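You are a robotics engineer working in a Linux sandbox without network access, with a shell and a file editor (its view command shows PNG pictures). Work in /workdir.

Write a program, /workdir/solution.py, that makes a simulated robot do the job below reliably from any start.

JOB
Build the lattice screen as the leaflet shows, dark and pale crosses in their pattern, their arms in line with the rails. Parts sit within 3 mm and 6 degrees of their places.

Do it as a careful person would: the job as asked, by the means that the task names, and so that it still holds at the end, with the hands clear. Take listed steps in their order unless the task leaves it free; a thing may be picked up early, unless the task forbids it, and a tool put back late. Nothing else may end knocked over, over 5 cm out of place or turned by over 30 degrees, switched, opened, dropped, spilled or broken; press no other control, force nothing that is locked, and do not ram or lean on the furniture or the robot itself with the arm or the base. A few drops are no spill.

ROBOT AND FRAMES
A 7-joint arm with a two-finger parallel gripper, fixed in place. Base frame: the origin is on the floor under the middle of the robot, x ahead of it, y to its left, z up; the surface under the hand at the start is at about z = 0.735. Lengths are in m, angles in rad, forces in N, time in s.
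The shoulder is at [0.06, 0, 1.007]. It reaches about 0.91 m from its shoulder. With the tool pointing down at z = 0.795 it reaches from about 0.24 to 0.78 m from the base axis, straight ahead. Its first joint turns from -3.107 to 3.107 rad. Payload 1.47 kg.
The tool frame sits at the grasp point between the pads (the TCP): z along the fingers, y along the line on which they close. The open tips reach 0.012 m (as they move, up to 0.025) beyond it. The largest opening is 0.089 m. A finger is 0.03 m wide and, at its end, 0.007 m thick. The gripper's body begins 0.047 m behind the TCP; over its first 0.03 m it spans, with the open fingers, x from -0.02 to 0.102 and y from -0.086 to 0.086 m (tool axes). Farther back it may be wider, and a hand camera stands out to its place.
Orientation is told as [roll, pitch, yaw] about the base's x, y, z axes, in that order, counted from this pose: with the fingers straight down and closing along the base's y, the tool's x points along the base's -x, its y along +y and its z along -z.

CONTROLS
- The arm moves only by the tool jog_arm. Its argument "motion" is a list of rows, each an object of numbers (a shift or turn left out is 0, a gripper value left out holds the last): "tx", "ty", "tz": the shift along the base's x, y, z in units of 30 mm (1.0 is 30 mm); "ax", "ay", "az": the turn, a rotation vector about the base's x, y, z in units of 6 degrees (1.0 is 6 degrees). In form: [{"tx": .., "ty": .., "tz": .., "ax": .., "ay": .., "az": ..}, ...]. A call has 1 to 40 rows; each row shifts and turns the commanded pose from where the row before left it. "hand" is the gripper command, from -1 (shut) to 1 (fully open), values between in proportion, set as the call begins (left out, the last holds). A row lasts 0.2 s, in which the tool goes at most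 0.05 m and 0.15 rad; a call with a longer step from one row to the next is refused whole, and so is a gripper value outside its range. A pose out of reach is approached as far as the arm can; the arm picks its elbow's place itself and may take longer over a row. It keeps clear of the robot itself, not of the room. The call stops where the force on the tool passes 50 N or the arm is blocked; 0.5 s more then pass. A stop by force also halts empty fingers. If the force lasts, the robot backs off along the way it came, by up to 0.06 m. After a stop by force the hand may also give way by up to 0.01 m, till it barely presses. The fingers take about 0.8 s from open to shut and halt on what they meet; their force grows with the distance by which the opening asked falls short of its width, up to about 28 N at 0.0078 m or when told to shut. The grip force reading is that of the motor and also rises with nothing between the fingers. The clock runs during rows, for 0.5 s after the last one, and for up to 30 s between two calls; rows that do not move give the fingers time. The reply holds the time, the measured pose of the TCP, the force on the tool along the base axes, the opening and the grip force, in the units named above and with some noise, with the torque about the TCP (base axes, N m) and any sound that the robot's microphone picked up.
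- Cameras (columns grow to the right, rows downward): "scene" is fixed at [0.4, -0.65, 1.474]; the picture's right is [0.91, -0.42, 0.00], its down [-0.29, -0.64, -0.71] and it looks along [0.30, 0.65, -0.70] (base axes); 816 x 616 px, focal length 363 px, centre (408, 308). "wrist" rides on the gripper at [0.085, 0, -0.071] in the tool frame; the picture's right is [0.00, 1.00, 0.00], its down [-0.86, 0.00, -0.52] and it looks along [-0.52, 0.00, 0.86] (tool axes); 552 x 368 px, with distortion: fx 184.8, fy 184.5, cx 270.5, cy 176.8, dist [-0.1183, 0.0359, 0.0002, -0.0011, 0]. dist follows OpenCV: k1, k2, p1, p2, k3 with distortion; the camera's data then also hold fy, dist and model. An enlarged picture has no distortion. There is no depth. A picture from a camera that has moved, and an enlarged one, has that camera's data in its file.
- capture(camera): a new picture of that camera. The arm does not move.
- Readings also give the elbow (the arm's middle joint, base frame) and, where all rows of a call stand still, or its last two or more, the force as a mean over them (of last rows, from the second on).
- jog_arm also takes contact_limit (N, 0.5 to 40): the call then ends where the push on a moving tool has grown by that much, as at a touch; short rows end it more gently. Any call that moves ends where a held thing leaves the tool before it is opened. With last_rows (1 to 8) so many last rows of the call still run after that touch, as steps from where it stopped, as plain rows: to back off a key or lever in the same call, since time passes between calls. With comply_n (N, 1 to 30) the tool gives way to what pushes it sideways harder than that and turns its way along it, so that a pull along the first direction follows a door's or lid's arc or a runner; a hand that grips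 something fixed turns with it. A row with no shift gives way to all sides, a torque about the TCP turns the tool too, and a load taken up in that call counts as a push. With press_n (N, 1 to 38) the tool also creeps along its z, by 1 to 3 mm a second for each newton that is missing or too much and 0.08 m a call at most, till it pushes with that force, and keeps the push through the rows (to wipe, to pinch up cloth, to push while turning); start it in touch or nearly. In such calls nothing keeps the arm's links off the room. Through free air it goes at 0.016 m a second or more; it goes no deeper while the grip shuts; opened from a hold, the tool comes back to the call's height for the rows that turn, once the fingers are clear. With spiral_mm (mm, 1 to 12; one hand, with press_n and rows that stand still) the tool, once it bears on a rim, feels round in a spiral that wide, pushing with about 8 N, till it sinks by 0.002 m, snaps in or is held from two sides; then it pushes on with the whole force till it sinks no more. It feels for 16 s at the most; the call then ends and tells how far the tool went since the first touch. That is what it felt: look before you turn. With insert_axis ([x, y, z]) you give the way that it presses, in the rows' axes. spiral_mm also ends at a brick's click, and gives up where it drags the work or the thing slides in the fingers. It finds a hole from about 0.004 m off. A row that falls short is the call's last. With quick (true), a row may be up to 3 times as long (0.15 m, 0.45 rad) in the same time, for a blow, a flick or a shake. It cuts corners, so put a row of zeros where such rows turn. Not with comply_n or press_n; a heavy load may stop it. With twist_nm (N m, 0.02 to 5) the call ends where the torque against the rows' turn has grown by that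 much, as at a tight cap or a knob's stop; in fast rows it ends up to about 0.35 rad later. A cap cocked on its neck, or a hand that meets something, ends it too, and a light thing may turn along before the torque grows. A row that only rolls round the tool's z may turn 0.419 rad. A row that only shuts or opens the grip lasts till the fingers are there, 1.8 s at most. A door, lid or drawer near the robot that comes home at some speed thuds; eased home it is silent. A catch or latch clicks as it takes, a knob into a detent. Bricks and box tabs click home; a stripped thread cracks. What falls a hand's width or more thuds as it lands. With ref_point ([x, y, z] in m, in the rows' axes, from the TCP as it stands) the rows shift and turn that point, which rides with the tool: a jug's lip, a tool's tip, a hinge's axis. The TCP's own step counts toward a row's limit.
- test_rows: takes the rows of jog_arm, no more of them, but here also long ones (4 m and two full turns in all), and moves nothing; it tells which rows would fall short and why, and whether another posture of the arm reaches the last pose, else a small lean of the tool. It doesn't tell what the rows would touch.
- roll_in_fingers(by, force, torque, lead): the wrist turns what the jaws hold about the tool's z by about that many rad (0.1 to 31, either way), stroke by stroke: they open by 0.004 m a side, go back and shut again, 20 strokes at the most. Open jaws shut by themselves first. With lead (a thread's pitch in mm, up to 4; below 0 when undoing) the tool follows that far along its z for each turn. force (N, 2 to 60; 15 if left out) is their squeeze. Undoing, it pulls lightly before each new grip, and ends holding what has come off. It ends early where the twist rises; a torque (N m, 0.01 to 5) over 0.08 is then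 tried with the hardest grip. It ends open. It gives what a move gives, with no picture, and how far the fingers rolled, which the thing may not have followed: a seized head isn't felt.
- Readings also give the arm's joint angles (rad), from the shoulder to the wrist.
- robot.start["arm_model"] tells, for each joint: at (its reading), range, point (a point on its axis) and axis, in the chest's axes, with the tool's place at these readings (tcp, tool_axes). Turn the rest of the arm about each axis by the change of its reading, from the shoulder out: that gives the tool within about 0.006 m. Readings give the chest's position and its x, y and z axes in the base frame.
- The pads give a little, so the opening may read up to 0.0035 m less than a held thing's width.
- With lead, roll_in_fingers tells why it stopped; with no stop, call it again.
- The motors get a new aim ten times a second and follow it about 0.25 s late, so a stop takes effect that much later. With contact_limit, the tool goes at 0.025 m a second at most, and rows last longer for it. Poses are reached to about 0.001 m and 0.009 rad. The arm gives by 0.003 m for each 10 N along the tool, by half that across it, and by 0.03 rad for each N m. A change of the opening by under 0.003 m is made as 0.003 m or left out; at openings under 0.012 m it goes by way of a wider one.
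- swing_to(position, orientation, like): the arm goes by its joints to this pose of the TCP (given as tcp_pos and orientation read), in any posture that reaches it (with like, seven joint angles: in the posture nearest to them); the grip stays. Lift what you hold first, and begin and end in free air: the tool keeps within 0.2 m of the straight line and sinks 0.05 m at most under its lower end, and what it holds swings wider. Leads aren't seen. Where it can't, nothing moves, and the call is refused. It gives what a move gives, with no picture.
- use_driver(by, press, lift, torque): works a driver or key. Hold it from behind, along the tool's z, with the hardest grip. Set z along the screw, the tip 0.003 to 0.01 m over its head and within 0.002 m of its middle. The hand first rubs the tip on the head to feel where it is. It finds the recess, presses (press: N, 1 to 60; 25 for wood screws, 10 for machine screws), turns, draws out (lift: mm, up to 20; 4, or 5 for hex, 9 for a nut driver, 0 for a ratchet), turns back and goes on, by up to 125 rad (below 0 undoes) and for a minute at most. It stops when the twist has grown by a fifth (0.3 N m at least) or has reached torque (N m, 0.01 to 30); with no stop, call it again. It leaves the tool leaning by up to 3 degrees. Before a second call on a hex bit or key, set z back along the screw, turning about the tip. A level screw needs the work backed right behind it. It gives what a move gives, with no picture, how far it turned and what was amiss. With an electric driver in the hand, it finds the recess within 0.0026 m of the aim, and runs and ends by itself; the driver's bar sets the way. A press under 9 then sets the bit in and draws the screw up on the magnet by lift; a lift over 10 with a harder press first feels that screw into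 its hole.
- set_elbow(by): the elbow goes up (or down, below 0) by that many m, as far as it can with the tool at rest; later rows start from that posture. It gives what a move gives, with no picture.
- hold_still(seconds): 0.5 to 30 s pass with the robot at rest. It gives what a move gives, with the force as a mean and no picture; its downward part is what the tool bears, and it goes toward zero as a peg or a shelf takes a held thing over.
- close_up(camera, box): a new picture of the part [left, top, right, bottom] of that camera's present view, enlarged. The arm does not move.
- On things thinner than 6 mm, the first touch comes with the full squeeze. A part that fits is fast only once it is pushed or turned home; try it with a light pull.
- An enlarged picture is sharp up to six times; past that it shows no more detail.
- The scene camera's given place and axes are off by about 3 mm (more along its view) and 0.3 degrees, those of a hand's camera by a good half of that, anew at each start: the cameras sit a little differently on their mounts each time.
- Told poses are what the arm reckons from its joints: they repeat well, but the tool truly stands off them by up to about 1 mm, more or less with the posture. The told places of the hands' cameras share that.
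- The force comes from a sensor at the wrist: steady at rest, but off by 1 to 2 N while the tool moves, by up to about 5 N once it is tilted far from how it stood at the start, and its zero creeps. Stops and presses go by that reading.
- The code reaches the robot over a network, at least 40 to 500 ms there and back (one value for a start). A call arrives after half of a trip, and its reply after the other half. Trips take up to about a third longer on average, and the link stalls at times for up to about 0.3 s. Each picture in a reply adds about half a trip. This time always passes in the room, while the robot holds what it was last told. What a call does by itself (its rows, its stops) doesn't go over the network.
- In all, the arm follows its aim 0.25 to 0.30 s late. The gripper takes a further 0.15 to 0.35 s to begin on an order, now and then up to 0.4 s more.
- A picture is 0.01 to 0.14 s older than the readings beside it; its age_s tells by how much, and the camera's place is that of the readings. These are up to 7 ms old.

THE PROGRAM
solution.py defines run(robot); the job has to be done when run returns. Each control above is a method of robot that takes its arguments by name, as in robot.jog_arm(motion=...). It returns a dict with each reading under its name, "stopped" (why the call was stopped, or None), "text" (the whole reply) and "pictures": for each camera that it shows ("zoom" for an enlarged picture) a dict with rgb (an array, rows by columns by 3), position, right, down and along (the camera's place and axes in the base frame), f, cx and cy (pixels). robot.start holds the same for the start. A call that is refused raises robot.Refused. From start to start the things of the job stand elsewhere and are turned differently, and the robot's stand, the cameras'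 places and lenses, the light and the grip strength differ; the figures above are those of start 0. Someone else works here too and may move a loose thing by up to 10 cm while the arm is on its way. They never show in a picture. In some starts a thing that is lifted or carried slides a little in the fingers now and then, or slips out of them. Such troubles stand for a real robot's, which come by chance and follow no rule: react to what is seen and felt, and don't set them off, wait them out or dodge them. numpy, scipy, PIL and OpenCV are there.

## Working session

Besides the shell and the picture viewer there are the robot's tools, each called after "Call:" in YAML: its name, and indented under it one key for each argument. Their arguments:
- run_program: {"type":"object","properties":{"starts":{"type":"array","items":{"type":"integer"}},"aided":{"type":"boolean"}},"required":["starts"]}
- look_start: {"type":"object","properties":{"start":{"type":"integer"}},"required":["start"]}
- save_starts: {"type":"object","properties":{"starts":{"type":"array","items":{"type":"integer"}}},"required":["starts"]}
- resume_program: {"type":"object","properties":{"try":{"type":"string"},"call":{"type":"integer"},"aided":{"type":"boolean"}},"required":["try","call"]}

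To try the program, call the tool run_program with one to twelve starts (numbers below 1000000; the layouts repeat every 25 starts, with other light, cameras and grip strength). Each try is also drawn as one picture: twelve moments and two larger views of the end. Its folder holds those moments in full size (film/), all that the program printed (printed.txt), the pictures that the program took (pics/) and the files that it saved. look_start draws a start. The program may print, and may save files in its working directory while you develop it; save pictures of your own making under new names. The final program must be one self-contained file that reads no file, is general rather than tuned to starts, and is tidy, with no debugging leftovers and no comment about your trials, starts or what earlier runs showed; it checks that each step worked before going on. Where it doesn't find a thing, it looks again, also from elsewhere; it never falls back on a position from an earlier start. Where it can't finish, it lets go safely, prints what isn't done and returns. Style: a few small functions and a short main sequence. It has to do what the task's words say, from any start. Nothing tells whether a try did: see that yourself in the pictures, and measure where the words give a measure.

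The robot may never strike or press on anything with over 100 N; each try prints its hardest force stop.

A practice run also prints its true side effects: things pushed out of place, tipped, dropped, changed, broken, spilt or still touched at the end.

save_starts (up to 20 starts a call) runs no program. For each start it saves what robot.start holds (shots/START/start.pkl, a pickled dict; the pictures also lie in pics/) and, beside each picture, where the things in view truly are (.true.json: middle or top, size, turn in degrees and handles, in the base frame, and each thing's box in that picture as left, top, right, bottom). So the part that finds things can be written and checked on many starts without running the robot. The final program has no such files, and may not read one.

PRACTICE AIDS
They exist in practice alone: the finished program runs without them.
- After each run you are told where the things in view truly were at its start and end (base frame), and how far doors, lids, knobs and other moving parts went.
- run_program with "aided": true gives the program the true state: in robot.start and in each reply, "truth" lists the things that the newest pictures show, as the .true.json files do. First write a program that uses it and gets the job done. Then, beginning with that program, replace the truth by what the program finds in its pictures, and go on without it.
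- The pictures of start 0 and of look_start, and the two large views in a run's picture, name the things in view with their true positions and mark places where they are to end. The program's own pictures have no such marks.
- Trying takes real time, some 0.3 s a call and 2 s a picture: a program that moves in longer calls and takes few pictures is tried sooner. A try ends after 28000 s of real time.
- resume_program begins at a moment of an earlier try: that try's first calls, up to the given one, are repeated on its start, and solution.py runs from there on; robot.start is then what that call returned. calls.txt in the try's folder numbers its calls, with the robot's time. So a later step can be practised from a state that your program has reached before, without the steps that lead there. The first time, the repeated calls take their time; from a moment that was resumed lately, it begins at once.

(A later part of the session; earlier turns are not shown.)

```bash
cd /workdir; ls; cat build.sh; wc -l src/*; cat src/a_geometry.py
```

```text
a.txt
build.sh
exp1.py
exp2.py
exp_lib.py
found0.pkl
found1.pkl
found10.pkl
found11.pkl
found2.pkl
found3.pkl
found4.pkl
found5.pkl
found7.pkl
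found8.pkl
found9.pkl
lay1.pkl
lay2.pkl
lay5.pkl
lay8.pkl
lib0.py
lib1.py
log.txt
m.png
m2.png
mont.py
pics
runs
shots
show_true.py
sim.py
sol_dev.py
solution.py
src
start0
t1.py
t2.py
t8.py
t_cal.py
t_cal2.py
t_fin.py
t_find.py
t_fit.py
t_hand.py
t_scan.py
t_shape.py
t_star.py
ut.py
#!/bin/bash
cd /workdir; cat src/[a-z]_*.py > sol_dev.py
  264 src/a_geometry.py
  230 src/b_vision.py
  136 src/c_arm.py
  120 src/d_find.py
  216 src/e_plan.py
  524 src/f_build.py
   24 src/z_dev.py
 1514 total
"""Builds the lattice screen of the leaflet from the loose parts on the table.

Parts are found by matching their outlines in pictures of the hand camera. Poses
are 4x4 matrices in the robot's base frame; lengths are in metres.
"""
import copy
import functools
import itertools
from dataclasses import dataclass

import cv2
import numpy as np
from scipy.spatial.transform import Rotation

MM = 0.001
DEG = np.pi / 180
X, Y, Z = np.eye(3)


# ---------------------------------------------------------------- poses

def unit(v):
    return v / (np.linalg.norm(v, axis=-1, keepdims=True) + 1e-12)


def pose(place=(0, 0, 0), turn=(0, 0, 0)):
    """Poses from places and rotation vectors; takes arrays of them as well."""
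    place, turn = np.broadcast_arrays(np.asarray(place, float), np.asarray(turn, float))
    result = np.zeros(place.shape[:-1] + (4, 4))
    matrices = Rotation.from_rotvec(turn.reshape(-1, 3).copy()).as_matrix()
    result[..., :3, :3] = matrices.reshape(place.shape[:-1] + (3, 3))
    result[..., :3, 3] = place
    result[..., 3, 3] = 1
    return result


def frame(place, x, y, z):
    result = np.eye(4)
    result[:3] = np.column_stack([x, y, z, place])
    return result


def inverse(t):
    return np.linalg.inv(t)


def apply(t, points):
    return np.asarray(points) @ t[:3, :3].T + t[:3, 3]


def nudged(t, shift=(0, 0, 0), turn=(0, 0, 0)):
    """The pose shifted, and turned about its own origin, along the outer axes."""
    result = pose(shift, turn) @ np.where(np.arange(4) < 3, t, np.eye(4))
    result[..., :3, 3] += t[..., :3, 3]
    return result


def difference(a, b):
    """Shift and rotation vector that take pose a to pose b."""
    return b[:3, 3] - a[:3, 3], Rotation.from_matrix(b[:3, :3] @ a[:3, :3].T).as_rotvec()


def grid(*axes):
    return np.stack(np.meshgrid(*axes, indexing="ij"), -1).reshape(-1, len(axes))


def lattice(low, high, step):
    """Points that fill a box from wall to wall, at most step apart."""
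    return grid(*(np.linspace(a, b, int(np.ceil((b - a) / step)) + 1) for a, b in zip(low, high)))


def backed(tool, distance):
    return tool @ pose(-distance * Z)


def slant(where):
    """The angle of a pose's z axis from the vertical, up or down."""
    return np.arccos(np.minimum(abs(where[..., 2, 2]), 1))


# ---------------------------------------------------------------- shapes

def line_samples(a, b, face1, face2, sharp, step):
    """Rows of point, tangent, the normals of both faces, and whether it is a crease."""
    count = max(1, round(np.linalg.norm(b - a) / step))
    along = (np.arange(count) + 0.5)[:, None] / count
    rest = np.tile(np.r_[unit(b - a), face1, face2, sharp], (count, 1))
    return np.hstack([a + along * (b - a), rest])


class Lathe:
    """A turned body; its profile lists (height, radius) in mm from bottom to top."""

    def __init__(self, profile, place=np.eye(4), facets=36):
        self.place = place
        self.height, self.radius = np.array(profile, float).T * MM
        z = np.r_[self.height[0], self.height, self.height[-1]]
        r = np.r_[0, self.radius, 0]
        slopes = unit(np.c_[np.diff(z), -np.diff(r)])
        half = np.pi / facets
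        rows = []
        for angle in np.arange(facets) * 2 * half:
            before, out, middle, after = (np.array([np.cos(a), np.sin(a), 0]) for a in
                                          (angle - half, angle, angle + half, angle + 2 * half))
            for i in range(1, len(z) - 1):
                below, above = (s[0] * middle + s[1] * Z for s in slopes[i - 1:i + 1])
                rows.append(line_samples(r[i] * out + z[i] * Z, r[i] * after + z[i] * Z,
                                         below, above, below @ above < 0.8, 2 * MM))
                if i < len(z) - 2 and slopes[i, 0] > 0.1:
                    rows.append(line_samples(r[i] * out + z[i] * Z, r[i + 1] * out + z[i + 1] * Z,
                                             slopes[i, 0] * before + slopes[i, 1] * Z, above, 0, MM))
        self.edges = np.vstack(rows)

    def contains(self, p):
        radius = np.interp(p[..., 2], self.height, self.radius, left=0, right=0)
        return np.hypot(p[..., 0], p[..., 1]) < radius - 0.25 * MM


class Slab:
    """A board with a flat bottom; its top lists (x, height) in mm, and may have holes."""

    def __init__(self, top, bottom, thickness, holes=(), bore=8.5, place=np.eye(4)):
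        self.place = place
        self.x, self.top = np.array(top, float).T * MM
        self.bottom, self.half = bottom * MM, thickness * MM / 2
        corners = np.c_[np.r_[self.x[0], self.x, self.x[-1]], np.zeros(len(self.x) + 2),
                        np.r_[self.bottom, self.top, self.bottom]]
        following = np.roll(corners, -1, axis=0)
        normals = np.cross(unit(following - corners), Y)
        rows = []
        for i, (a, b) in enumerate(zip(corners, following)):
            rows.append(line_samples(a - self.half * Y, a + self.half * Y, normals[i - 1], normals[i],
                                     normals[i - 1] @ normals[i] < 0.8, 2 * MM))
            for side in (-Y, Y):
                rows.append(line_samples(a + self.half * side, b + self.half * side,
                                         normals[i], side, 1, 2 * MM))
        angles = np.linspace(0, 2 * np.pi, 25)
        rim = np.c_[np.cos(angles), np.sin(angles), 0 * angles] * bore * MM / 2
        for x, (z, face) in itertools.product(holes, ((self.top[0], Z), (self.bottom, -Z))):
            ring = rim + (x * MM, 0, z)
            rows += [line_samples(a, b, face, -face, 1, MM) for a, b in zip(ring, ring[1:])]
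            for row in rows[-24:]:
                row[:, 9:12] = 0
        self.edges = np.vstack(rows)

    def contains(self, p):
        top = np.interp(p[..., 0], self.x, self.top, left=-1, right=-1)
        skin = 0.25 * MM
        return ((abs(p[..., 1]) < self.half - skin) & (abs(p[..., 0]) < self.x[-1] - skin)
                & (p[..., 2] > self.bottom + skin) & (p[..., 2] < top - skin))


class Shape:
    """A rigid part made of lathes and slabs, with the edges that a camera can see of it."""

    SIGHTS = unit(np.random.default_rng(0).normal(size=(700, 3)))
    SAMPLES = 72

    def __init__(self, *bodies):
        self.bodies = [(body, inverse(body.place)) for body in bodies]
        rows = []
        for body in bodies:
            edges = body.edges.copy()
            edges[:, :12] = (edges[:, :12].reshape(-1, 4, 3) @ body.place[:3, :3].T).reshape(-1, 12)
            edges[:, :3] += body.place[:3, 3]
            rows.append(edges)
        edges = np.vstack(rows)
        self.edges = edges[~self.contains(edges[:, :3])]
        self.size = np.linalg.norm(self.edges[:, :3], axis=1).max()
        self.low, self.high = self.edges[:, :3].min(axis=0), self.edges[:, :3].max(axis=0)
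        points = lattice(self.low + 0.3 * MM, self.high - 0.3 * MM, 3 * MM)
        self.filling = points[self.contains(points)]
        cells = np.round(self.edges[:, :3] / (1.5 * MM))
        self.skin = self.edges[np.unique(cells, axis=0, return_index=True)[1], :3]
        self.points = np.vstack([self.filling, self.skin])
        self.sketches = np.full((len(self.SIGHTS), self.SAMPLES, 6), np.nan, np.float32)

    def contains(self, points):
        return np.any([body.contains(apply(back, points)) for body, back in self.bodies], axis=0)

    def outline(self, eye, creases=True):
        """Points and tangents of the edges in sight of the eye, in the part's frame."""
        sight = unit(eye - self.edges[:, :3])
        first, second = (np.einsum("ij,ij->i", self.edges[:, k:k + 3], sight) > 0.01 for k in (6, 9))
        shown = (first != second) | (first & second & (self.edges[:, 12] > 0) & creases)
        edges, sight = self.edges[shown], sight[shown]
        steps = np.r_[1:12:1.0, 12:40:2.0, 40:80:4.0] * MM
        hidden = self.contains(edges[:, None, :3] + sight[:, None] * steps[:, None]).any(axis=1)
        return edges[~hidden, :6]

    def sketch(self, sights):
        """A few outline samples for each direction of sight, worked out when first needed."""
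        nearest = np.argmax(sights @ self.SIGHTS.T, axis=1)
        for i in np.unique(nearest[np.isnan(self.sketches[nearest, 0, 0])]):
            edges = self.outline(self.SIGHTS[i] * 0.3, creases=False)
            self.sketches[i] = edges[np.random.default_rng(i).permutation(len(edges))[
                np.arange(self.SAMPLES) % len(edges)]]
        return self.sketches[nearest]


def bar(length, width, height, holes=(), bore=8.5, lift=0):
    top = [(-length / 2, height / 2 + lift), (length / 2, height / 2 + lift)]
    return Slab(top, lift - height / 2, width, holes, bore)


def mirrored(half):
    return [(-a, b) for a, b in reversed(half) if a] + list(half)


def peg(foot):
    return [(foot, 2.6), (foot + 2, 3.95), (foot + 8, 3.95)]


SPINDLE = [(0, 10.15), (3.6, 9.8), (7.8, 7.7), (11, 4.05), (15.5, 6.9), (20, 4.35), (23, 8), (26, 8),
           (26.001, 3.95), (32, 3.95), (34, 2.6)]
ARMS = [(9, 4), (12, 2.9), (17, 5.7), (21.5, 2.9), (24, 3.9)]
GABLE = [(0, 24), (12.5, 16.2), (27.6, 9.7), (41.5, 3.2), (50, -6.2)]
BUD = [(-13.999, 9), (-11.3, 9), (-7.5, 4.5), (-1.2, 9.3), (5.6, 10), (15.4, 4.7), (22, 1.5)]
HOLES = {"rail": (-75, -25, 25, 75), "rack": (-80, 0, 80), "long rack": (-95, -25, 25, 95)}
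SHAPES = {
    "cross": Shape(Lathe(mirrored(SPINDLE)), Lathe(mirrored(ARMS), pose(turn=90 * DEG * Y))),
    "finial": Shape(Lathe(peg(-22) + BUD)),
    "crest": Shape(Slab(mirrored(GABLE), -16, 14),
                   *(Lathe(peg(-24), pose((x * MM, 0, 0))) for x in (-25, 25))),
    "rail": Shape(bar(200, 26, 18, HOLES["rail"])),
    "rack": Shape(bar(200, 24, 12, HOLES["rack"], 9.5)),
    "long rack": Shape(bar(220, 24, 12, HOLES["long rack"], 9.5)),
    "foot": Shape(bar(248, 88.5, 15, lift=-16.5), bar(200, 26, 18, HOLES["rail"])),
    "mat": Shape(bar(770, 545, 2, lift=-1)),
    "leaflet": Shape(bar(424, 300, 4)),
}


# ---------------------------------------------------------------- hand

DOWN = frame((0, 0, 0), -X, Y, -Z)
WRIST_CAMERA = frame((0.085, 0, -0.071), Y, (-0.856, 0, -0.517), (-0.517, 0, 0.856))


def fingertip(gap):
    """How far the fingers reach beyond the grasp point at this opening."""
    return np.sqrt(0.055 ** 2 - (gap / 2 - 0.009) ** 2) - 0.030


def hand_boxes(gap):
    """Boxes that enclose the hand, as low and high bounds along the tool's axes."""
    g, t = gap / 2 / MM, fingertip(gap) / MM
    finger = [(-15, 15, g, g + 7, t - 14, t), (-15, 15, g, g + 12, t - 40, t - 12),
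              (-12, 12, g, g + 22, t - 52, t - 34), (-12, 12, g, g + 35, t - 72, t - 48),
              (-12, 12, 30, max(g + 42, 72), -100, -47)]
    other = [(x0, x1, -y1, -y0, z0, z1) for x0, x1, y0, y1, z0, z1 in finger]
    body = [(-24, 24, -56, 56, -90, -47), (-42, 42, -52, 52, -190, -85), (-62, -30, -25, 25, -150, -85)]
    camera = [(68, 104, -16, 16, -100, -60), (30, 85, -7, 7, -135, -80)]
    return np.reshape(finger + other + body + camera, (-1, 3, 2)) * MM


@functools.cache
def hand_points(gap):
    """Points on the walls of the hand's boxes, closer together on the fingers."""
    walls = []
    for box in hand_boxes(gap):
        points = lattice(*box.T, 6 * MM if box[2, 1] > -30 * MM else 11 * MM)
        walls.append(points[np.isclose(points[..., None], box).any(axis=(1, 2))])
    return np.vstack(walls)
```

```bash
cd /workdir; cat src/b_vision.py
```

```text
# ---------------------------------------------------------------- pictures

def sample(image, pixels):
    """The image's values at these pixels, zero outside it."""
    flat = pixels.reshape(-1, 2).astype(np.float32)
    padded = np.pad(flat, ((0, -len(flat) % 1024 or 1024), (0, 0))).reshape(-1, 1024, 2)
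    values = cv2.remap(image, padded, None, cv2.INTER_LINEAR).reshape(padded.size // 2, -1)
    return values[:len(flat)].reshape(pixels.shape[:-1] + values.shape[1:])


class View:
    """An undistorted picture of the hand camera with its edge strengths."""

    mount = np.eye(4)       # how the camera truly sits, against its told place

    def __init__(self, rgb, told, f, centre, free):
        """free tells for each pixel how far ahead of the camera the hand blocks the sight."""
        self.told, self.f, self.centre, self.free = told, f, centre, free.astype(np.float32)
        self.rgb = rgb.astype(np.float32)
        level = cv2.GaussianBlur(self.rgb.mean(axis=2), (0, 0), 4)[..., None] + 25
        gx, gy = (cv2.Sobel(self.rgb, cv2.CV_32F, *d) / (8 * level) for d in ((1, 0), (0, 1)))
        self.tensor = np.dstack([(gx * gx - gy * gy).sum(2), 2 * (gx * gy).sum(2),
                                 (gx * gx + gy * gy).sum(2)])
        self.faint = max(0.015 ** 2, 6 * np.quantile(self.tensor[..., 2], 0.3))
        self.spreads = {}

    @classmethod
    def taken(cls, picture, gap):
        told = frame(picture["position"], picture["right"], picture["down"], picture["along"])
        told[:3, :3] = Rotation.from_matrix(told[:3, :3]).as_matrix()
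        f, centre = picture["f"], np.array([picture["cx"], picture["cy"]]) - 0.5
        height, width = picture["rgb"].shape[:2]
        pixels = grid(np.arange(1.5, height, 4), np.arange(1.5, width, 4))[:, ::-1]
        rays = np.c_[(pixels - centre) / f, np.ones(len(pixels))] @ WRIST_CAMERA[:3, :3].T + 1e-9
        walls = hand_boxes(gap)[:-2] + np.array([-MM, MM]) - WRIST_CAMERA[:3, 3, None]
        hits = walls / rays[:, None, :, None]
        enter, leave = hits.min(axis=3).max(axis=2), hits.max(axis=3).min(axis=2)
        free = np.where((enter < leave) & (enter > 0), enter, 9).min(axis=1).reshape(-1, (width + 2) // 4)
        free = cv2.resize(free, (width, height), interpolation=cv2.INTER_NEAREST)
        free[:3] = free[-3:] = free[:, :3] = free[:, -3:] = 0
        rgb = cv2.GaussianBlur(picture["rgb"].astype(np.float32), (0, 0), 0.8)
        return cls(rgb, told, f, centre, cv2.erode(free, np.ones((3, 3))))

    def plumb(self, height, step):
        """The same sight by a camera that looks straight down, with pixels of step metres there."""
        eye = self.camera[:3, 3]
        upright = frame(eye, X, -Y, -Z)
        f, half = (eye[2] - height) / step, int(1.4 * (eye[2] - height) / step)
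        offsets = (grid(*[np.arange(2 * half)] * 2)[:, ::-1] - half).reshape(2 * half, -1, 2)
        pixels = self.project(apply(upright, np.dstack([offsets / f, np.ones(offsets.shape[:2])])))
        free = sample(self.free, pixels)[..., 0] * (np.linalg.norm(offsets, axis=2) < half)
        x, y, w, h = cv2.boundingRect((free > 1).astype(np.uint8))
        part = np.s_[y:y + h, x:x + w]
        rgb = cv2.remap(self.rgb, pixels[part].astype(np.float32), None, cv2.INTER_LINEAR,
                        borderMode=cv2.BORDER_REPLICATE)
        view = View(rgb, upright @ inverse(View.mount), f, half - np.array([x, y]), free[part])
        view.faint = self.faint * (self.f / f) ** 2
        return view

    def behind(self, things):
        """The same view, in which these things block the sight as well."""
        view = copy.copy(self)
        view.spreads = {}
        for thing in things:
            local = apply(inverse(self.camera) @ thing.pose, thing.shape.points)
            pixels = np.round(self.pixels(local)).astype(int)
            shown = ((pixels >= 0) & (pixels < self.free.shape[::-1])).all(axis=1) & (local[:, 2] > 0.02)
            if shown.any():
                depth = np.full_like(self.free, 9)
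                np.minimum.at(depth, tuple(pixels[shown].T[::-1]), local[shown, 2].astype(np.float32) + 3 * MM)
                width = 2 * round(1.6 * MM * self.f / np.median(local[shown, 2])) + 1
                view.free = np.minimum(view.free, cv2.erode(depth, np.ones((width, width))))
        return view

    @property
    def camera(self):
        return self.told @ View.mount

    def pixels(self, local):
        return self.centre + self.f * local[..., :2] / np.maximum(local[..., 2:], 1e-3)

    def project(self, points):
        return self.pixels(apply(inverse(self.camera), points))

    def sees(self, points):
        local = apply(inverse(self.camera), points)
        return sample(self.free, self.pixels(local))[..., 0] > np.maximum(local[..., 2], 0.01)

    def scale(self, point):
        """Pixels to a metre at that point."""
        return self.f / max(apply(inverse(self.camera), point)[2], 0.02)

    def answers(self, slack):
        """For each of eight directions, how clearly such an edge lies within slack pixels."""
        slack = int(np.clip(round(slack), 0, 12))
        if slack not in self.spreads:
            energy, free = self.tensor[..., 2:] + 1e-12, self.free[..., None] > 1
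            angles = np.arange(8) * np.pi / 4
            aligned = self.tensor[..., :2] @ np.float32([np.cos(angles), np.sin(angles)]) / energy
            edges = np.maximum(2 * aligned - 1, 0) * energy / (energy + 1.5 * self.faint) * free
            disc = cv2.getStructuringElement(cv2.MORPH_ELLIPSE, (2 * slack + 1,) * 2)
            near = cv2.GaussianBlur(cv2.dilate(edges.astype(np.float32), disc), (0, 0), 0.5 + 0.4 * slack)
            near -= 0.9 * cv2.blur(near, (9 + 4 * slack,) * 2)
            self.spreads[slack] = (100 * near * free).astype(np.int8).transpose(2, 0, 1)
        return self.spreads[slack]


def picture_normals(points, tangents):
    """Unit normals in the picture of edges that are given in the camera's frame."""
    along = tangents[..., :2] * points[..., 2:] - points[..., :2] * tangents[..., 2:]
    return unit(np.stack([-along[..., 1], along[..., 0]], -1))


def doubled(normals):
    x, y = normals[..., 0], normals[..., 1]
    return np.stack([x * x - y * y, 2 * x * y], -1)


def match_edges(view, shape, where, reach):
    """Seeks the picture's edge across each outline sample, up to reach metres off.

    Gives the samples in the camera's frame, how each pixel offset changes with its sample's
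    place, the offsets found, and their clearness from 0 to 1.
    """
    to_camera = inverse(view.camera) @ where
    edges = shape.outline(inverse(to_camera)[:3, 3])
    points, tangents = apply(to_camera, edges[:, :3]), edges[:, 3:] @ to_camera[:3, :3].T
    kept = view.sees(apply(where, edges[:, :3])) & (abs((unit(points) * tangents).sum(1)) < 0.97)
    points, tangents = points[kept], tangents[kept]
    normals = picture_normals(points, tangents)
    span = max(reach * view.scale(where[:3, 3]), 2.5)
    steps = np.arange(-np.ceil(span), np.ceil(span) + 0.1, 0.5)
    found = sample(view.tensor, view.pixels(points)[:, None] + normals[:, None] * steps[:, None])
    aligned = (found[..., :2] * doubled(normals)[:, None]).sum(-1)
    strength = np.maximum(aligned - 0.6 * found[..., 2], 0) / 0.4
    peak = (strength[:, 1:-1] >= strength[:, :-2]) & (strength[:, 1:-1] > strength[:, 2:])
    clear = strength[:, 1:-1] / (strength[:, 1:-1] + view.faint) * peak
    best = np.argmax(clear * strength[:, 1:-1] ** 0.1 * np.exp(-(steps[1:-1] / span) ** 2), axis=1)
    rows = np.arange(len(points))
    left, middle, right = (np.sqrt(strength[rows, best + k]) for k in range(3))
    between = np.clip((left - right) / (left - 2 * middle + right - 1e-9) / 2, -0.5, 0.5)
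    slopes = np.c_[normals, -(normals * points[:, :2]).sum(1) / points[:, 2]] * view.f / points[:, 2:]
    return points, slopes, steps[best + 1] + between / 2, clear[rows, best]


def edge_equations(view, shape, where, reach):
    """Weighted equations in a nudge of the part (six unknowns) and of the camera (six more)."""
    points, slopes, offsets, clear = match_edges(view, shape, where, reach)
    scale = view.scale(where[:3, 3])
    outer = slopes @ view.camera[:3, :3].T
    arms = apply(view.camera, points) - where[:3, 3]
    rows = np.hstack([outer, np.cross(arms, outer), -slopes, -np.cross(points, slopes)])
    weights = np.sqrt(clear) / (1 + (offsets / max(reach * scale / 2.5, 0.9)) ** 2) / 3
    agree = clear * np.exp(-(offsets / max(0.4 * MM * scale, 1.0)) ** 2)
    return rows * weights[:, None], offsets * weights, agree


def fit(shape, where, views, shift=20, turn=30, axes=np.eye(4), reaches=(2.5, 2, 1.5, 1, 0.7, 0.7)):
    """Refines a pose on the pictures. Gives it and the share of its outline that they bear out.

    shift (mm) and turn (degrees) tell how far off the given pose may be, along each of the axes.
    """
    start, agree = where, np.zeros(0)
    doubt = np.r_[np.ones(3) * shift * MM, np.ones(3) * turn * DEG]
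    trust = np.kron(np.eye(2), axes[:3, :3].T) / doubt[:, None]
    for reach in reaches:
        sets = [edge_equations(view, shape, where, reach * MM) for view in views]
        rows, offsets, agree = (np.concatenate(column) for column in zip(*sets))
        step = np.linalg.lstsq(np.vstack([rows[:, :6], trust]),
                               np.r_[offsets, trust @ np.concatenate(difference(where, start))],
                               rcond=None)[0]
        where = nudged(where, step[:3], step[3:])
    return where, agree.sum() / max(len(agree), 100)


def calibrate(sightings, reaches=(7, 6, 5, 4, 3, 3, 2, 2, 1.5, 1, 0.7, 0.7)):
    """Fits the camera's mount together with the poses of (shape, pose, views) sightings."""
    poses = [where for _, where, _ in sightings]
    doubt = np.array([3 * MM, 3 * MM, 7 * MM] + [0.4 * DEG] * 3)
    for reach in reaches:
        size = 6 * len(poses) + 6
        normal, right = np.eye(size), np.zeros(size)
        for i, (shape, _, views) in enumerate(sightings):
            at = np.r_[6 * i:6 * i + 6, size - 6:size]
            for view in views:
                rows, offsets, _ = edge_equations(view, shape, poses[i], reach * MM)
                normal[np.ix_(at, at)] += rows.T @ rows / 10
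                right[at] += rows.T @ offsets / 10
        normal[-6:, -6:] += np.diag(doubt ** -2.0)
        right[-6:] -= np.concatenate(difference(np.eye(4), View.mount)) / doubt ** 2
        steps = np.linalg.solve(normal, right).reshape(-1, 2, 3)
        poses = [nudged(where, *step) for where, step in zip(poses, steps)]
        View.mount = View.mount @ pose(*steps[-1])
    return poses


def sketched(view, shape, poses):
    """Pixels and edge directions of the shape's sketch in each of many poses."""
    local = (inverse(view.camera) @ poses).astype(np.float32)
    turns, places = local[:, :3, :3], local[:, None, :3, 3]
    sketch = shape.sketch(unit(-(places @ turns)[:, 0]))
    points = sketch[..., :3] @ turns.transpose(0, 2, 1) + places
    normals = picture_normals(points, sketch[..., 3:] @ turns.transpose(0, 2, 1))
    directions = np.round(np.arctan2(normals[..., 1], normals[..., 0]) * 8 / np.pi).astype(int) % 8
    return np.round(view.pixels(points)).astype(int), directions


def rate(shape, poses, views, slack):
    """How well each of many poses lays the outline on the pictures' edges."""
    total, count = np.zeros(len(poses)), np.zeros(len(poses))
    for view in views:
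        pixels, directions = sketched(view, shape, poses)
        x, y = np.clip(pixels, 0, np.array(view.free.shape[::-1]) - 1).transpose(2, 0, 1)
        total += view.answers(slack * view.scale(poses[0, :3, 3]))[directions, y, x].sum(1) / 100
        count += (view.free[y, x] > 1).sum(1)
    return total / np.maximum(count, 0.6 * Shape.SAMPLES * min(len(views), 2))


def climb(shape, where, views, shift, turn, slacks=(2, 2, 1, 1)):
    """Moves a rough pose uphill by random trials of shrinking spread; gives it and its rating."""
    random = np.random.default_rng(0)
    for round_, slack in enumerate(slacks):
        trials = random.normal(size=(2, 120, 3)) * random.random((2, 120, 1)) * 0.7 ** round_
        trials[:, 0] = 0
        poses = nudged(where, trials[0] * shift, trials[1] * turn)
        ratings = rate(shape, poses, views, slack * MM)
        where = poses[ratings.argmax()]
    return where, ratings.max()
```

```bash
cd /workdir; cat src/c_arm.py; cat src/d_find.py
```

```text
# ---------------------------------------------------------------- arm

class Linkage:
    """The arm's kinematics, with the elbow up and as little swivel as may be."""

    def __init__(self, start):
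        model = start["arm_model"]
        chest = frame(start["chest position"], *start["chest axes"])
        self.at, self.range = np.array(model["at"]), np.array(model["range"])
        self.points = apply(chest, model["point"])
        self.axes = unit(np.array(model["axis"]) @ chest[:3, :3].T)
        self.tool = chest @ frame(model["tcp"], *model["tool_axes"])
        self.shoulder = self.points[0]

    def forward(self, angles):
        """Tool poses, and the points and axes of the joints, for rows of joint angles."""
        link, points, axes = pose(np.zeros((len(angles), 3))), [], []
        for point, axis, turn in zip(self.points, self.axes, (angles - self.at).T):
            points.append(link[:, :3, :3] @ point + link[:, :3, 3])
            axes.append(link[:, :3, :3] @ axis)
            link = link @ pose(point, turn[:, None] * axis) @ pose(-point)
        return link @ self.tool, np.stack(points, 1), np.stack(axes, 1)

    def solve(self, tools):
        """Joint angles for tool poses, and whether each lies well within reach."""
        place = tools[:, :3, 3] - 0.2 * tools[:, :3, 2] - self.shoulder
        azimuth = np.arctan2(place[:, 1], place[:, 0])
        angles = np.tile([0, 0.3, 0, 1.6, 0, 1.3, 0], (len(tools), 1))
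        angles[:, 0] = azimuth
        angles[:, 6] = azimuth - np.arctan2(tools[:, 1, 0] + tools[:, 0, 1], tools[:, 0, 0] - tools[:, 1, 1])
        ease = np.array([0, 0, 2e-5, 0, 4e-6, 0, 0])
        for _ in range(14):
            reached, points, axes = self.forward(angles)
            turn = Rotation.from_matrix(tools[:, :3, :3] @ reached[:, :3, :3].transpose(0, 2, 1))
            error = np.c_[tools[:, :3, 3] - reached[:, :3, 3], 0.3 * turn.as_rotvec()]
            slopes = np.dstack([np.cross(axes, reached[:, None, :3, 3] - points), 0.3 * axes])
            step = np.linalg.solve(slopes @ slopes.transpose(0, 2, 1) + np.diag(ease + 1e-5),
                                   slopes @ error[..., None] - (ease * angles)[..., None])[..., 0]
            angles += step / np.maximum(1, abs(step).max(axis=1, keepdims=True) / 0.5)
            angles[:, 3] = np.maximum(angles[:, 3], 0.45)
        angles[:, 6] = (angles[:, 6] + np.pi) % (2 * np.pi) - np.pi
        within = (angles > self.range[:, 0] + 0.06) & (angles < self.range[:, 1] - 0.06)
        within[:, [2, 4]] &= abs(angles[:, [2, 4]]) < (0.7, 2)
        return angles, within.all(axis=1) & (np.linalg.norm(error, axis=1) < MM)


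class Mishap(Exception):
    """Something is not as it was thought to be; the robot has to look again."""


class Arm:
    """Moves the robot and takes pictures with its hand camera."""

    def __init__(self, robot):
        self.robot, self.linkage = robot, Linkage(robot.start)
        self.read(robot.start)
        self.aim = self.tool

    def read(self, reply):
        self.reply, self.gap = reply, reply["finger_gap"]
        turn = Rotation.from_euler("xyz", reply["orientation"]).as_rotvec()
        self.tool = pose(reply["tcp_pos"], turn) @ DOWN
        note("   ", reply["clock"], reply["tcp_pos"], reply["orientation"], "F", reply["force"], "gap", self.gap, "j", reply["joint angles"][2], reply["joint angles"][6], reply["stopped"])

    def follow(self, poses, **options):
        """Goes through the poses, one to a row; tells whether nothing stopped the arm."""
        calls = -(-len(poses) // 40)
        for chunk in np.array_split(np.array(poses), calls):
            steps = [difference(a, b) for a, b in zip([self.aim, *chunk], chunk)]
            rows = [dict(zip(("tx", "ty", "tz", "ax", "ay", "az"),
                             np.r_[shift / 0.03, turn / (6 * DEG)].tolist())) for shift, turn in steps]
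            self.read(self.robot.jog_arm(motion=rows, **options))
            if self.reply["stopped"]:
                self.aim = self.tool
                return False
            self.aim = chunk[-1]
        return True

    def glide(self, target, pace=20 * MM, rest=1, **options):
        """Goes straight to the target by pace metres a row; tells whether nothing stopped it."""
        shift, turn = difference(self.aim, target)
        count = int(max(np.linalg.norm(shift) / pace, np.linalg.norm(turn) / 0.1)) + 1
        shares = np.minimum(np.arange(1, count + rest + 1) / count, 1)[:, None]
        return self.follow(nudged(self.aim, shares * shift, shares * turn), **options)

    def reached(self, target):
        shift, turn = difference(self.tool, target)
        return np.linalg.norm(shift) < 2 * MM and np.linalg.norm(turn) < 1.2 * DEG

    def move(self, target, **options):
        """Goes straight to the target through free air, and makes sure that it is there."""
        for _ in range(3):
            if not self.glide(target, **options):
                break
            if self.reached(target):
                return
            self.aim = self.tool
            self.raise_elbow()
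        raise Mishap(f"the arm did not reach its aim: {self.reply['stopped']}")

    def swing(self, target):
        """Goes by the joints to the target, in the posture that the plans count on."""
        turn = Rotation.from_matrix((target @ inverse(DOWN))[:3, :3])
        self.read(self.robot.swing_to(position=target[:3, 3].tolist(), orientation=turn.as_euler("xyz").tolist(),
                                      like=self.linkage.solve(target[None])[0][0].tolist()))
        self.aim = self.tool

    def raise_elbow(self):
        """Undoes the swivel that the elbow takes on in long moves."""
        angles = self.linkage.solve(self.tool[None])[0]
        elbow = self.linkage.forward(angles)[1][0, 3]
        if np.linalg.norm(elbow - self.reply["elbow"]) > 0.05:
            note("elbow off", elbow - self.reply["elbow"], angles)
            self.read(self.robot.set_elbow(by=0.2))
            note("elbow now", elbow - self.reply["elbow"])

    def grip(self, gap):
        hand = float(np.clip(gap / 0.0444 - 1, -1, 1))
        self.follow([self.aim], hand=hand)

    def picture(self, box):
        return View.taken(self.robot.close_up(camera="wrist", box=box)["pictures"]["zoom"], self.gap)

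    def picture_of(self, points):
        """An enlarged picture that shows as many of the points as it can."""
        local = apply(inverse(self.tool @ WRIST_CAMERA), points)
        flat = local[:, :2] / np.maximum(local[:, 2:], 0.02)
        flat /= np.maximum(1, np.linalg.norm(flat, axis=1, keepdims=True) / 1.5)
        square = (flat ** 2).sum(axis=1, keepdims=True)
        pixels = (270.5, 176.8) + 184.7 * flat * (1 - 0.118 * square + 0.036 * square ** 2)
        size = np.array([552, 368])
        half = size / 2 * np.clip(((np.ptp(pixels, axis=0) + 12) / size).max(), 0.17, 0.85)
        middle = np.clip((pixels.min(axis=0) + pixels.max(axis=0)) / 2, half + 1, size - half - 1)
        return self.picture(np.r_[middle - half, middle + half].tolist())


# ---------------------------------------------------------------- finding things

TABLE, MAT = 0.735, 0.744
LYING = pose(turn=90 * DEG * X)
# How things may rest: kind, lean, height of the middle in mm, and the turns to try in degrees.
RESTS = [("cross", np.eye(4), 34, range(0, 180, 22)), ("cross", LYING, 10, range(0, 180, 10)),
         ("finial", np.eye(4), 22, [0]), ("finial", LYING, 10, range(0, 360, 15)),
         ("crest", np.eye(4), 24, range(0, 180, 6)), ("crest", LYING, 7, range(0, 360, 8)),
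         ("rail", np.eye(4), 9, range(0, 180, 3)), ("rail", LYING, 13, range(0, 180, 3)),
         ("foot", np.eye(4), 25, range(0, 180, 3))]
GUESSES = {"cross": 60, "finial": 30, "crest": 25, "rail": 30, "foot": 8}
SURE = {"cross": 0.26, "finial": 0.34, "crest": 0.5, "rail": 0.58, "foot": 0.25}


def scan(view, rests, wanted):
    """Slides sketches of resting things over one picture; gives (rating, kind, pose) of the best."""
    block, border = 48, 160
    view = view.plumb(MAT + 0.02, MM)
    answers = np.pad(view.answers(2), ((0, 0), (border, border + block), (border, border + block)))
    height, width = np.array(answers.shape[1:]) // 2
    phases = answers[:, :2 * height, :2 * width].reshape(8, height, 2, width, 2).transpose(2, 4, 0, 1, 3)
    windows = np.lib.stride_tricks.sliding_window_view(phases.copy(), (block // 2,) * 2, axis=(3, 4))
    eye, found = view.camera[:3, 3], []
    corners = [(x, y) for x, y in grid(*(np.arange(0, size, block) for size in view.free.shape[::-1]))
               if view.free[y:y + block, x:x + block].max() > 1]
    for kind, lean, lift, turns in rests:
        leans = pose(turn=np.outer(turns, Z) * DEG) @ lean
        depth = eye[2] - MAT - lift * MM
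        for corner in corners:
            middle = apply(view.camera, np.r_[(np.add(corner, block / 2) - view.centre) / view.f, 1] * depth)
            if not wanted(middle):
                continue
            pixels, directions = sketched(view, SHAPES[kind], nudged(leans, middle))
            x, y = np.clip(pixels - block // 2 + border, 0,
                           (2 * width - block - 1, 2 * height - block - 1)).transpose(2, 0, 1)
            ratings = windows[y % 2, x % 2, directions, y // 2, x // 2].sum(axis=1, dtype=np.int16)
            k, row, column = np.unravel_index(ratings.argmax(), ratings.shape)
            shift = np.array([2 * column - block / 2, block / 2 - 2 * row, 0]) * depth / view.f
            found.append((ratings.max() / 100 / Shape.SAMPLES, kind, nudged(leans[k], middle + shift), eye))
    return found


@dataclass(eq=False)
class Thing:
    kind: str
    pose: np.ndarray
    support: float = 1.0
    dark: bool = False
    moves: int = 0

    @property
    def shape(self):
        return SHAPES[self.kind]

    @property
    def place(self):
        return self.pose[:3, 3]

    @property
    def points(self):
        return apply(self.pose, self.shape.points)

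    @property
    def sureness(self):
        """Above 1 where the pictures bear the thing out."""
        return self.support / SURE[self.kind]

    def overlaps(self, other):
        if np.linalg.norm(self.place - other.place) > self.shape.size + other.shape.size:
            return False
        inside = other.shape.contains(apply(inverse(other.pose) @ self.pose, self.shape.filling))
        return inside.sum() > 0.12 * min(len(self.shape.filling), len(other.shape.filling))

    def tone(self, views):
        """How bright the thing's middle looks."""
        points = apply(self.pose, lattice(-4 * MM * np.ones(3), 4 * MM * np.ones(3), 2 * MM))
        return np.median([np.median(sample(view.rgb, view.project(points))[:, 1])
                          for view in best_views(views, self.kind, self.pose)])


def best_views(views, kind, where, count=5):
    """The views that show most of the thing, and largest."""
    points = apply(where, SHAPES[kind].skin[::5])
    shares = [view.sees(points).mean() for view in views]
    order = np.argsort([-share ** 2 * view.scale(where[:3, 3]) for share, view in zip(shares, views)])
    return [views[i] for i in order if shares[i] > 0.5][:count]


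def settle(kind, where, views):
    """Fits a thing to the pictures; a row of holes may at first be matched one hole off."""
    slides = (0, -50, 50) if kind in ("rail", "foot") else (0,)
    return max((Thing(kind, *fit(SHAPES[kind], where @ pose(slide * MM * X), views)) for slide in slides),
               key=lambda thing: thing.support)


def confirm(kind, where, eye, views):
    """Follows up a guess from one picture in all those that show the place."""
    shape, views = SHAPES[kind], best_views(views, kind, where)
    if not views:
        return Thing(kind, where, 0)
    sight = (where[:3, 3] - eye) / (where[2, 3] - eye[2])
    poses = nudged(where, np.outer(np.arange(-12, 40, 2) * MM, sight))
    where = poses[rate(shape, poses, views, 2 * MM).argmax()]
    return settle(kind, climb(shape, where, views, 3 * MM, 7 * MM / shape.size)[0], views)


def search(views, rests, wanted):
    """The things that these pictures show at wanted places, surest first, some of them twice."""
    guesses = sorted((guess for view in views for guess in scan(view, rests, wanted)), key=lambda g: -g[0])
    tried, found = {kind: [] for kind in SHAPES}, []
    for _, kind, where, eye in guesses:
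        known = any(np.linalg.norm(other[:2, 3] - where[:2, 3]) < 12 * MM
                    and (abs((other[:3, :3] * where[:3, :3]).sum(axis=0))[[0, 2]] > 0.9).all()
                    for other in tried[kind])
        if not known and len(tried[kind]) < GUESSES[kind]:
            tried[kind].append(where)
            found.append(confirm(kind, where, eye, views))
    return sorted((thing for thing in found if thing.sureness > 1), key=lambda thing: -thing.sureness)
```

```bash
cd /workdir; cat src/e_plan.py
```

```text
# ---------------------------------------------------------------- planning

class Relief:
    """The height of all that stands on the table, swollen by a range of safety margins."""

    CELL, CORNER, CELLS = 2 * MM, -0.5, 800
    MARGINS = np.array([0, 2, 4, 8, 14, 22]) * MM
    LINK = 70 * MM

    def __init__(self, things, table):
        height = np.full((self.CELLS, self.CELLS), table, np.float32)
        for thing in things:
            points = thing.points
            np.maximum.at(height, self.cells(points), points[:, 2].astype(np.float32))
        layers = []
        for wider, margin in zip(np.diff(np.r_[self.MARGINS, self.LINK]), np.r_[self.MARGINS[1:], self.LINK]):
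            width = 2 * round(wider / self.CELL) + 1
            height = cv2.dilate(height, cv2.getStructuringElement(cv2.MORPH_ELLIPSE, (width, width)))
            layers.append(height + np.float32(0.75 * margin))
        self.layers, self.for_links = np.dstack(layers[:-1]), layers[-1]

    def cells(self, points):
        cells = np.clip((points[..., :2] - self.CORNER) / self.CELL, 0, self.CELLS - 1).astype(int)
        return cells[..., 0], cells[..., 1]

    def margin(self, points):
        """For each set of points, the widest of the margins that it keeps."""
        kept = (points[..., 2:] > self.layers[self.cells(points)]).all(axis=-2)
        return self.MARGINS[kept.sum(axis=-1)]

    def margin_at(self, poses, points):
        return self.margin(points @ poses[..., :3, :3].swapaxes(-1, -2) + poses[..., None, :3, 3])

    def admits(self, linkage, tools, wrist=2.7):
        """Joint angles for the tool poses, and whether the arm gets there with its links clear."""
        angles, reached = linkage.solve(tools)
        joints = linkage.forward(angles)[1]
        ends = np.stack([joints[:, 6], backed(tools, 0.26)[:, :3, 3], joints[:, 5], joints[:, 3]], axis=1)
        points = np.linspace(ends[:, :-1], ends[:, 1:], 12)
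        clear = (points[..., 2] > self.for_links[self.cells(points)]).all(axis=(0, 2))
        return angles, reached & clear & (abs(angles[:, 6]) < wrist)


@dataclass
class Grasp:
    """A way to hold a part: the tool's pose in the part's frame before and after the fingers shut."""
    tool: np.ndarray
    hold: np.ndarray
    width: float
    opening: float
    cost: float
    firm: bool


def grasp(kind, touch, width, turn, pitch, roll, depth, aside):
    """The fingers close on the point touch, depth from their tips and aside of their middle."""
    tip = fingertip(width * MM) / MM
    tool, hold = (pose(np.array(touch) * MM, turn * DEG * Z) @ pose(turn=pitch * DEG * Y)
                  @ pose(turn=angle * DEG * X) @ DOWN @ pose((aside * MM, 0, (depth - tip) * MM))
                  for angle in (roll, 0))
    x, y, z = apply(inverse(tool), SHAPES[kind].skin).T / MM
    between, passed = y[(abs(x) < 15.5) & (z < tip + 0.5)], y[(abs(x) < 17) & (z < tip + 2)]
    if ((z < -43) & (x > -65)).any() or (not roll and np.ptp(between) > width + 0.3):
        return None
    middle = (between.min() + between.max()) / 2 if roll else 0
    opening = 2 * np.ceil(abs(passed - middle).max() + 6)
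    firm = not (roll or aside or touch[0] or (kind == "cross" and turn % 180 + touch[2])) and abs(pitch) <= 30 and depth >= 3
    cost = (abs(pitch) + 3 * abs(roll) + abs(touch[0]) / 3 + abs(aside) - 3 * depth + opening / 2) / 30
    return Grasp(tool @ pose(middle * MM * Y), hold, width * MM, opening * MM, cost + (not firm), firm)


@functools.cache
def grasps(kind):
    """All the ways to hold a part of this kind."""
    sides, around, straight = (0, 180), range(0, 360, 15), [0]
    pitches, steep = range(-45, 46, 15), range(-90, 91, 15)
    corners = [(9, 0), (4, 0), (6, 9), (6, -9), (4, 10), (4, -10), (3, 11.5), (3, -11.5)]
    options = {
        "cross": [([(0, 0, 0)], [20.3], sides, pitches, straight, [(9, 0)]),
                  ([(0, 0, 0)], [48], (90, 270), steep, straight, corners[:6]),
                  ([(0, 0, 24.5)], [16], around, steep, straight, corners)],
        "finial": [([(0, 0, 5.6)], [20], around, steep, straight, corners)],
        "rail": [([(x, 0, 0) for x in (0, -40, 40, -75, 75)], [26], sides, pitches, (0, -8, 8, -15, 15),
                  [(5, 0), (3, 0), (0, 0), (0, 8), (0, -8), (-2, 8), (-2, -8)])],
        "crest": [([(0, 0, 0), (-22, 0, -2), (22, 0, -2)], [14], sides, pitches, range(-30, 31, 10),
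                   [(12, 0), (7, 0)])],
    }[kind]
    found = (grasp(kind, *choice[:-1], *choice[-1]) for option in options for choice in itertools.product(*option))
    return sorted(filter(None, found), key=lambda way: way.cost)


def retakes(kind, rest):
    """The best two ways to take a part that rests like this on a flat top, and to set it upright."""
    floor = apply(rest, SHAPES[kind].skin)[:, 2].min()
    way = next(way for way in grasps(kind) if max(way.hold[2, 2], (rest @ way.tool)[2, 2]) < -0.7
               and apply(rest @ way.tool, hand_points(way.opening))[:, 2].min() > floor + 3.5 * MM)
    return [(way.tool @ pose(turn=turn * Z), way.opening) for turn in (0, np.pi)]


def alike(kind, where):
    """The poses in which the part looks the same, as far as its grasps don't cover them."""
    return [where, where @ pose(turn=np.pi * X)] if kind in ("cross", "rail") else [where]


def strain(tools, angles):
    """How awkward these tool poses are."""
    wrung = np.maximum(abs(angles[:, [4, 6]]) - (1.2, 2), 0).sum(axis=1)
    return slant(tools) + 2 * wrung + np.maximum(0.9 - angles[:, 3], 0) + np.maximum(0.4 - angles[:, 5], 0)


def crowding(margin):
    return np.interp(margin / MM, (2, 4, 8, 14), (1.2, 0.6, 0.2, 0))


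def workable(linkage, relief, tools, back):
    """The strain of each tool pose; infinite if the arm can't take it or back off from it."""
    upright = np.flatnonzero(tools[:, 2, 2] < -0.45)
    costs = np.full(len(tools), np.inf)
    if len(upright):
        angles, admitted = relief.admits(linkage, tools[upright])
        admitted &= relief.admits(linkage, backed(tools[upright], back))[1]
        costs[upright[admitted]] = strain(tools[upright], angles)[admitted]
    return costs


def leeway(relief, tool, opening):
    """The margin that the open hand keeps on its way to and from this pose."""
    way = np.array([backed(tool, back * MM) for back in (0, 6, 12, 20, 30, 42)])
    return relief.margin_at(way, hand_points(opening)).min()


def pickups(linkage, relief, thing, firm):
    """The ways to take the thing from where it is, as (cost, pose of the thing, grasp), best first."""
    options = [(where, one) for where in alike(thing.kind, thing.pose) for one in grasps(thing.kind)
               if one.firm or not firm]
    tools = np.array([where @ one.tool for where, one in options])
    possible = np.flatnonzero((relief.margin_at(tools, hand_points(0.03)[::12]) > 0) | firm)
    costs = workable(linkage, relief, tools[possible], APPROACH) + [options[i][1].cost for i in possible]
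    found = []
    for i, cost in sorted(zip(possible, costs), key=lambda pair: pair[1]):
        if cost == np.inf or (len(found) > 12 and cost > found[12][0]):
            break
        margin = leeway(relief, tools[i], options[i][1].opening)
        if margin > 0:
            found = sorted(found + [(cost + crowding(margin), *options[i])], key=lambda way: way[0])
    return found


def delivery(linkage, relief, goals, tool_in_part, opening):
    """The best of the (cost, pose) goals for a part that is held like this, or None."""
    tools = np.array([where for _, where in goals]) @ tool_in_part
    costs = workable(linkage, relief, tools, RETREAT) + [cost for cost, _ in goals]
    best = None
    for i in np.argsort(costs):
        if costs[i] == np.inf or (best and costs[i] > best[0]):
            break
        margin, above = leeway(relief, tools[i], opening), nudged(tools[i], HOVER * Z)
        if margin > 0 and relief.admits(linkage, above[None])[1][0]:
            best = min(best or (np.inf,), (costs[i] + crowding(margin), goals[i][1]), key=lambda goal: goal[0])
    return best


def sweep(linkage, ends, corners, pace, turning):
    """Tool poses through the corners (x, y, z, share of the turn) between two sets of joint angles."""
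    swing = abs(ends[1] - ends[0]) @ (0.5, 0.3, 0.3, 0.3, 0.5, 0.5, 1)
    steps = []
    for a, b in zip(corners, corners[1:]):
        count = int(np.ceil(max(np.linalg.norm(b[:3] - a[:3]) / pace, (b[3] - a[3]) * swing / turning)))
        steps += [*np.linspace(a, b, count + 1)[1:], b]
    steps = np.array(steps)
    tools = linkage.forward(ends[0] + steps[:, 3:] * (ends[1] - ends[0]))[0]
    tools[:, :3, 3] = steps[:, :3]
    return tools


def ways_between(start, goal, detours, cruise):
    """Lists of corners from one place to another: short and low ones first, yet above cruise if they can be."""
    ways = {}
    for rise, lift, drop, detour in itertools.product((0, 15, 30, 50, 80, 120, 170, 230, 300), (0, 50, 500),
                                                      (0, 30, 500), [None, *itertools.product(detours, (0.5, 0, 1))]):
        height = min(start[2], goal[2]) + rise * MM
        first, last = (p + np.clip(height - p[2], 0, up * MM) * Z for p, up in ((start, lift), (goal, drop)))
        middle = [(*first, 0), *([(*detour[0][:2], height, detour[1])] if detour else []), (*last, 1)]
        corners = np.array([(*start, 0), *middle, (*goal, 1)])
        corners = corners[np.r_[True, np.abs(np.diff(corners, axis=0)).max(axis=1) > 1e-7]]
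        length = np.linalg.norm(np.diff(corners[:, :3], axis=0), axis=1).sum()
        low = min(corner[2] for corner in middle) < cruise and np.linalg.norm((goal - start)[:2]) > 0.02
        ways[corners.tobytes()] = (length + 0.5 * corners[:, 2].max() + 0.01 * len(corners) + 0.5 * low, corners)
    return [corners for _, corners in sorted(ways.values(), key=lambda way: way[0])]


def route(linkage, relief, start, goal, body, detours, cruise):
    """Rows of tool poses that take the body's points clear of everything to the goal, or None."""
    ends = linkage.solve(np.array([start, goal]))[0]
    near = relief.margin_at(np.array([start, goal]), body)
    ways = ways_between(start[:3, 3], goal[:3, 3], detours, cruise)
    for wish, corners in itertools.product((22 * MM, 8 * MM), ways):
        tools = sweep(linkage, ends, corners, 8 * MM, 0.06)
        needs = [wish]
        for end, margin in zip((start, goal), near):
            aside = np.linalg.norm(tools[:, :2, 3] - end[:2, 3], axis=1)
            turned = np.linalg.norm(tools[:, :3, :3] - end[:3, :3], axis=(1, 2))
            needs.append(margin + 0.3 * aside + 0.02 * turned)
        need = functools.reduce(np.minimum, needs)
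        need = Relief.MARGINS[np.searchsorted(Relief.MARGINS, need + 1e-6) - 1]
        if all((relief.margin_at(tools[::skip], body) >= need[::skip]).all() for skip in (8, 1)):
            angles, admitted = relief.admits(linkage, tools, wrist=3)
            away = np.linalg.norm(tools[:, :3, 3] - start[:3, 3], axis=1) > 0.03
            if admitted[away].all() and abs(np.diff(angles[:, 6])).max() < 1:
                return [*sweep(linkage, ends, corners, 30 * MM, 0.13)[:-1], goal]
    return None


APPROACH, RETREAT, HOVER = 55 * MM, 45 * MM, 20 * MM
```

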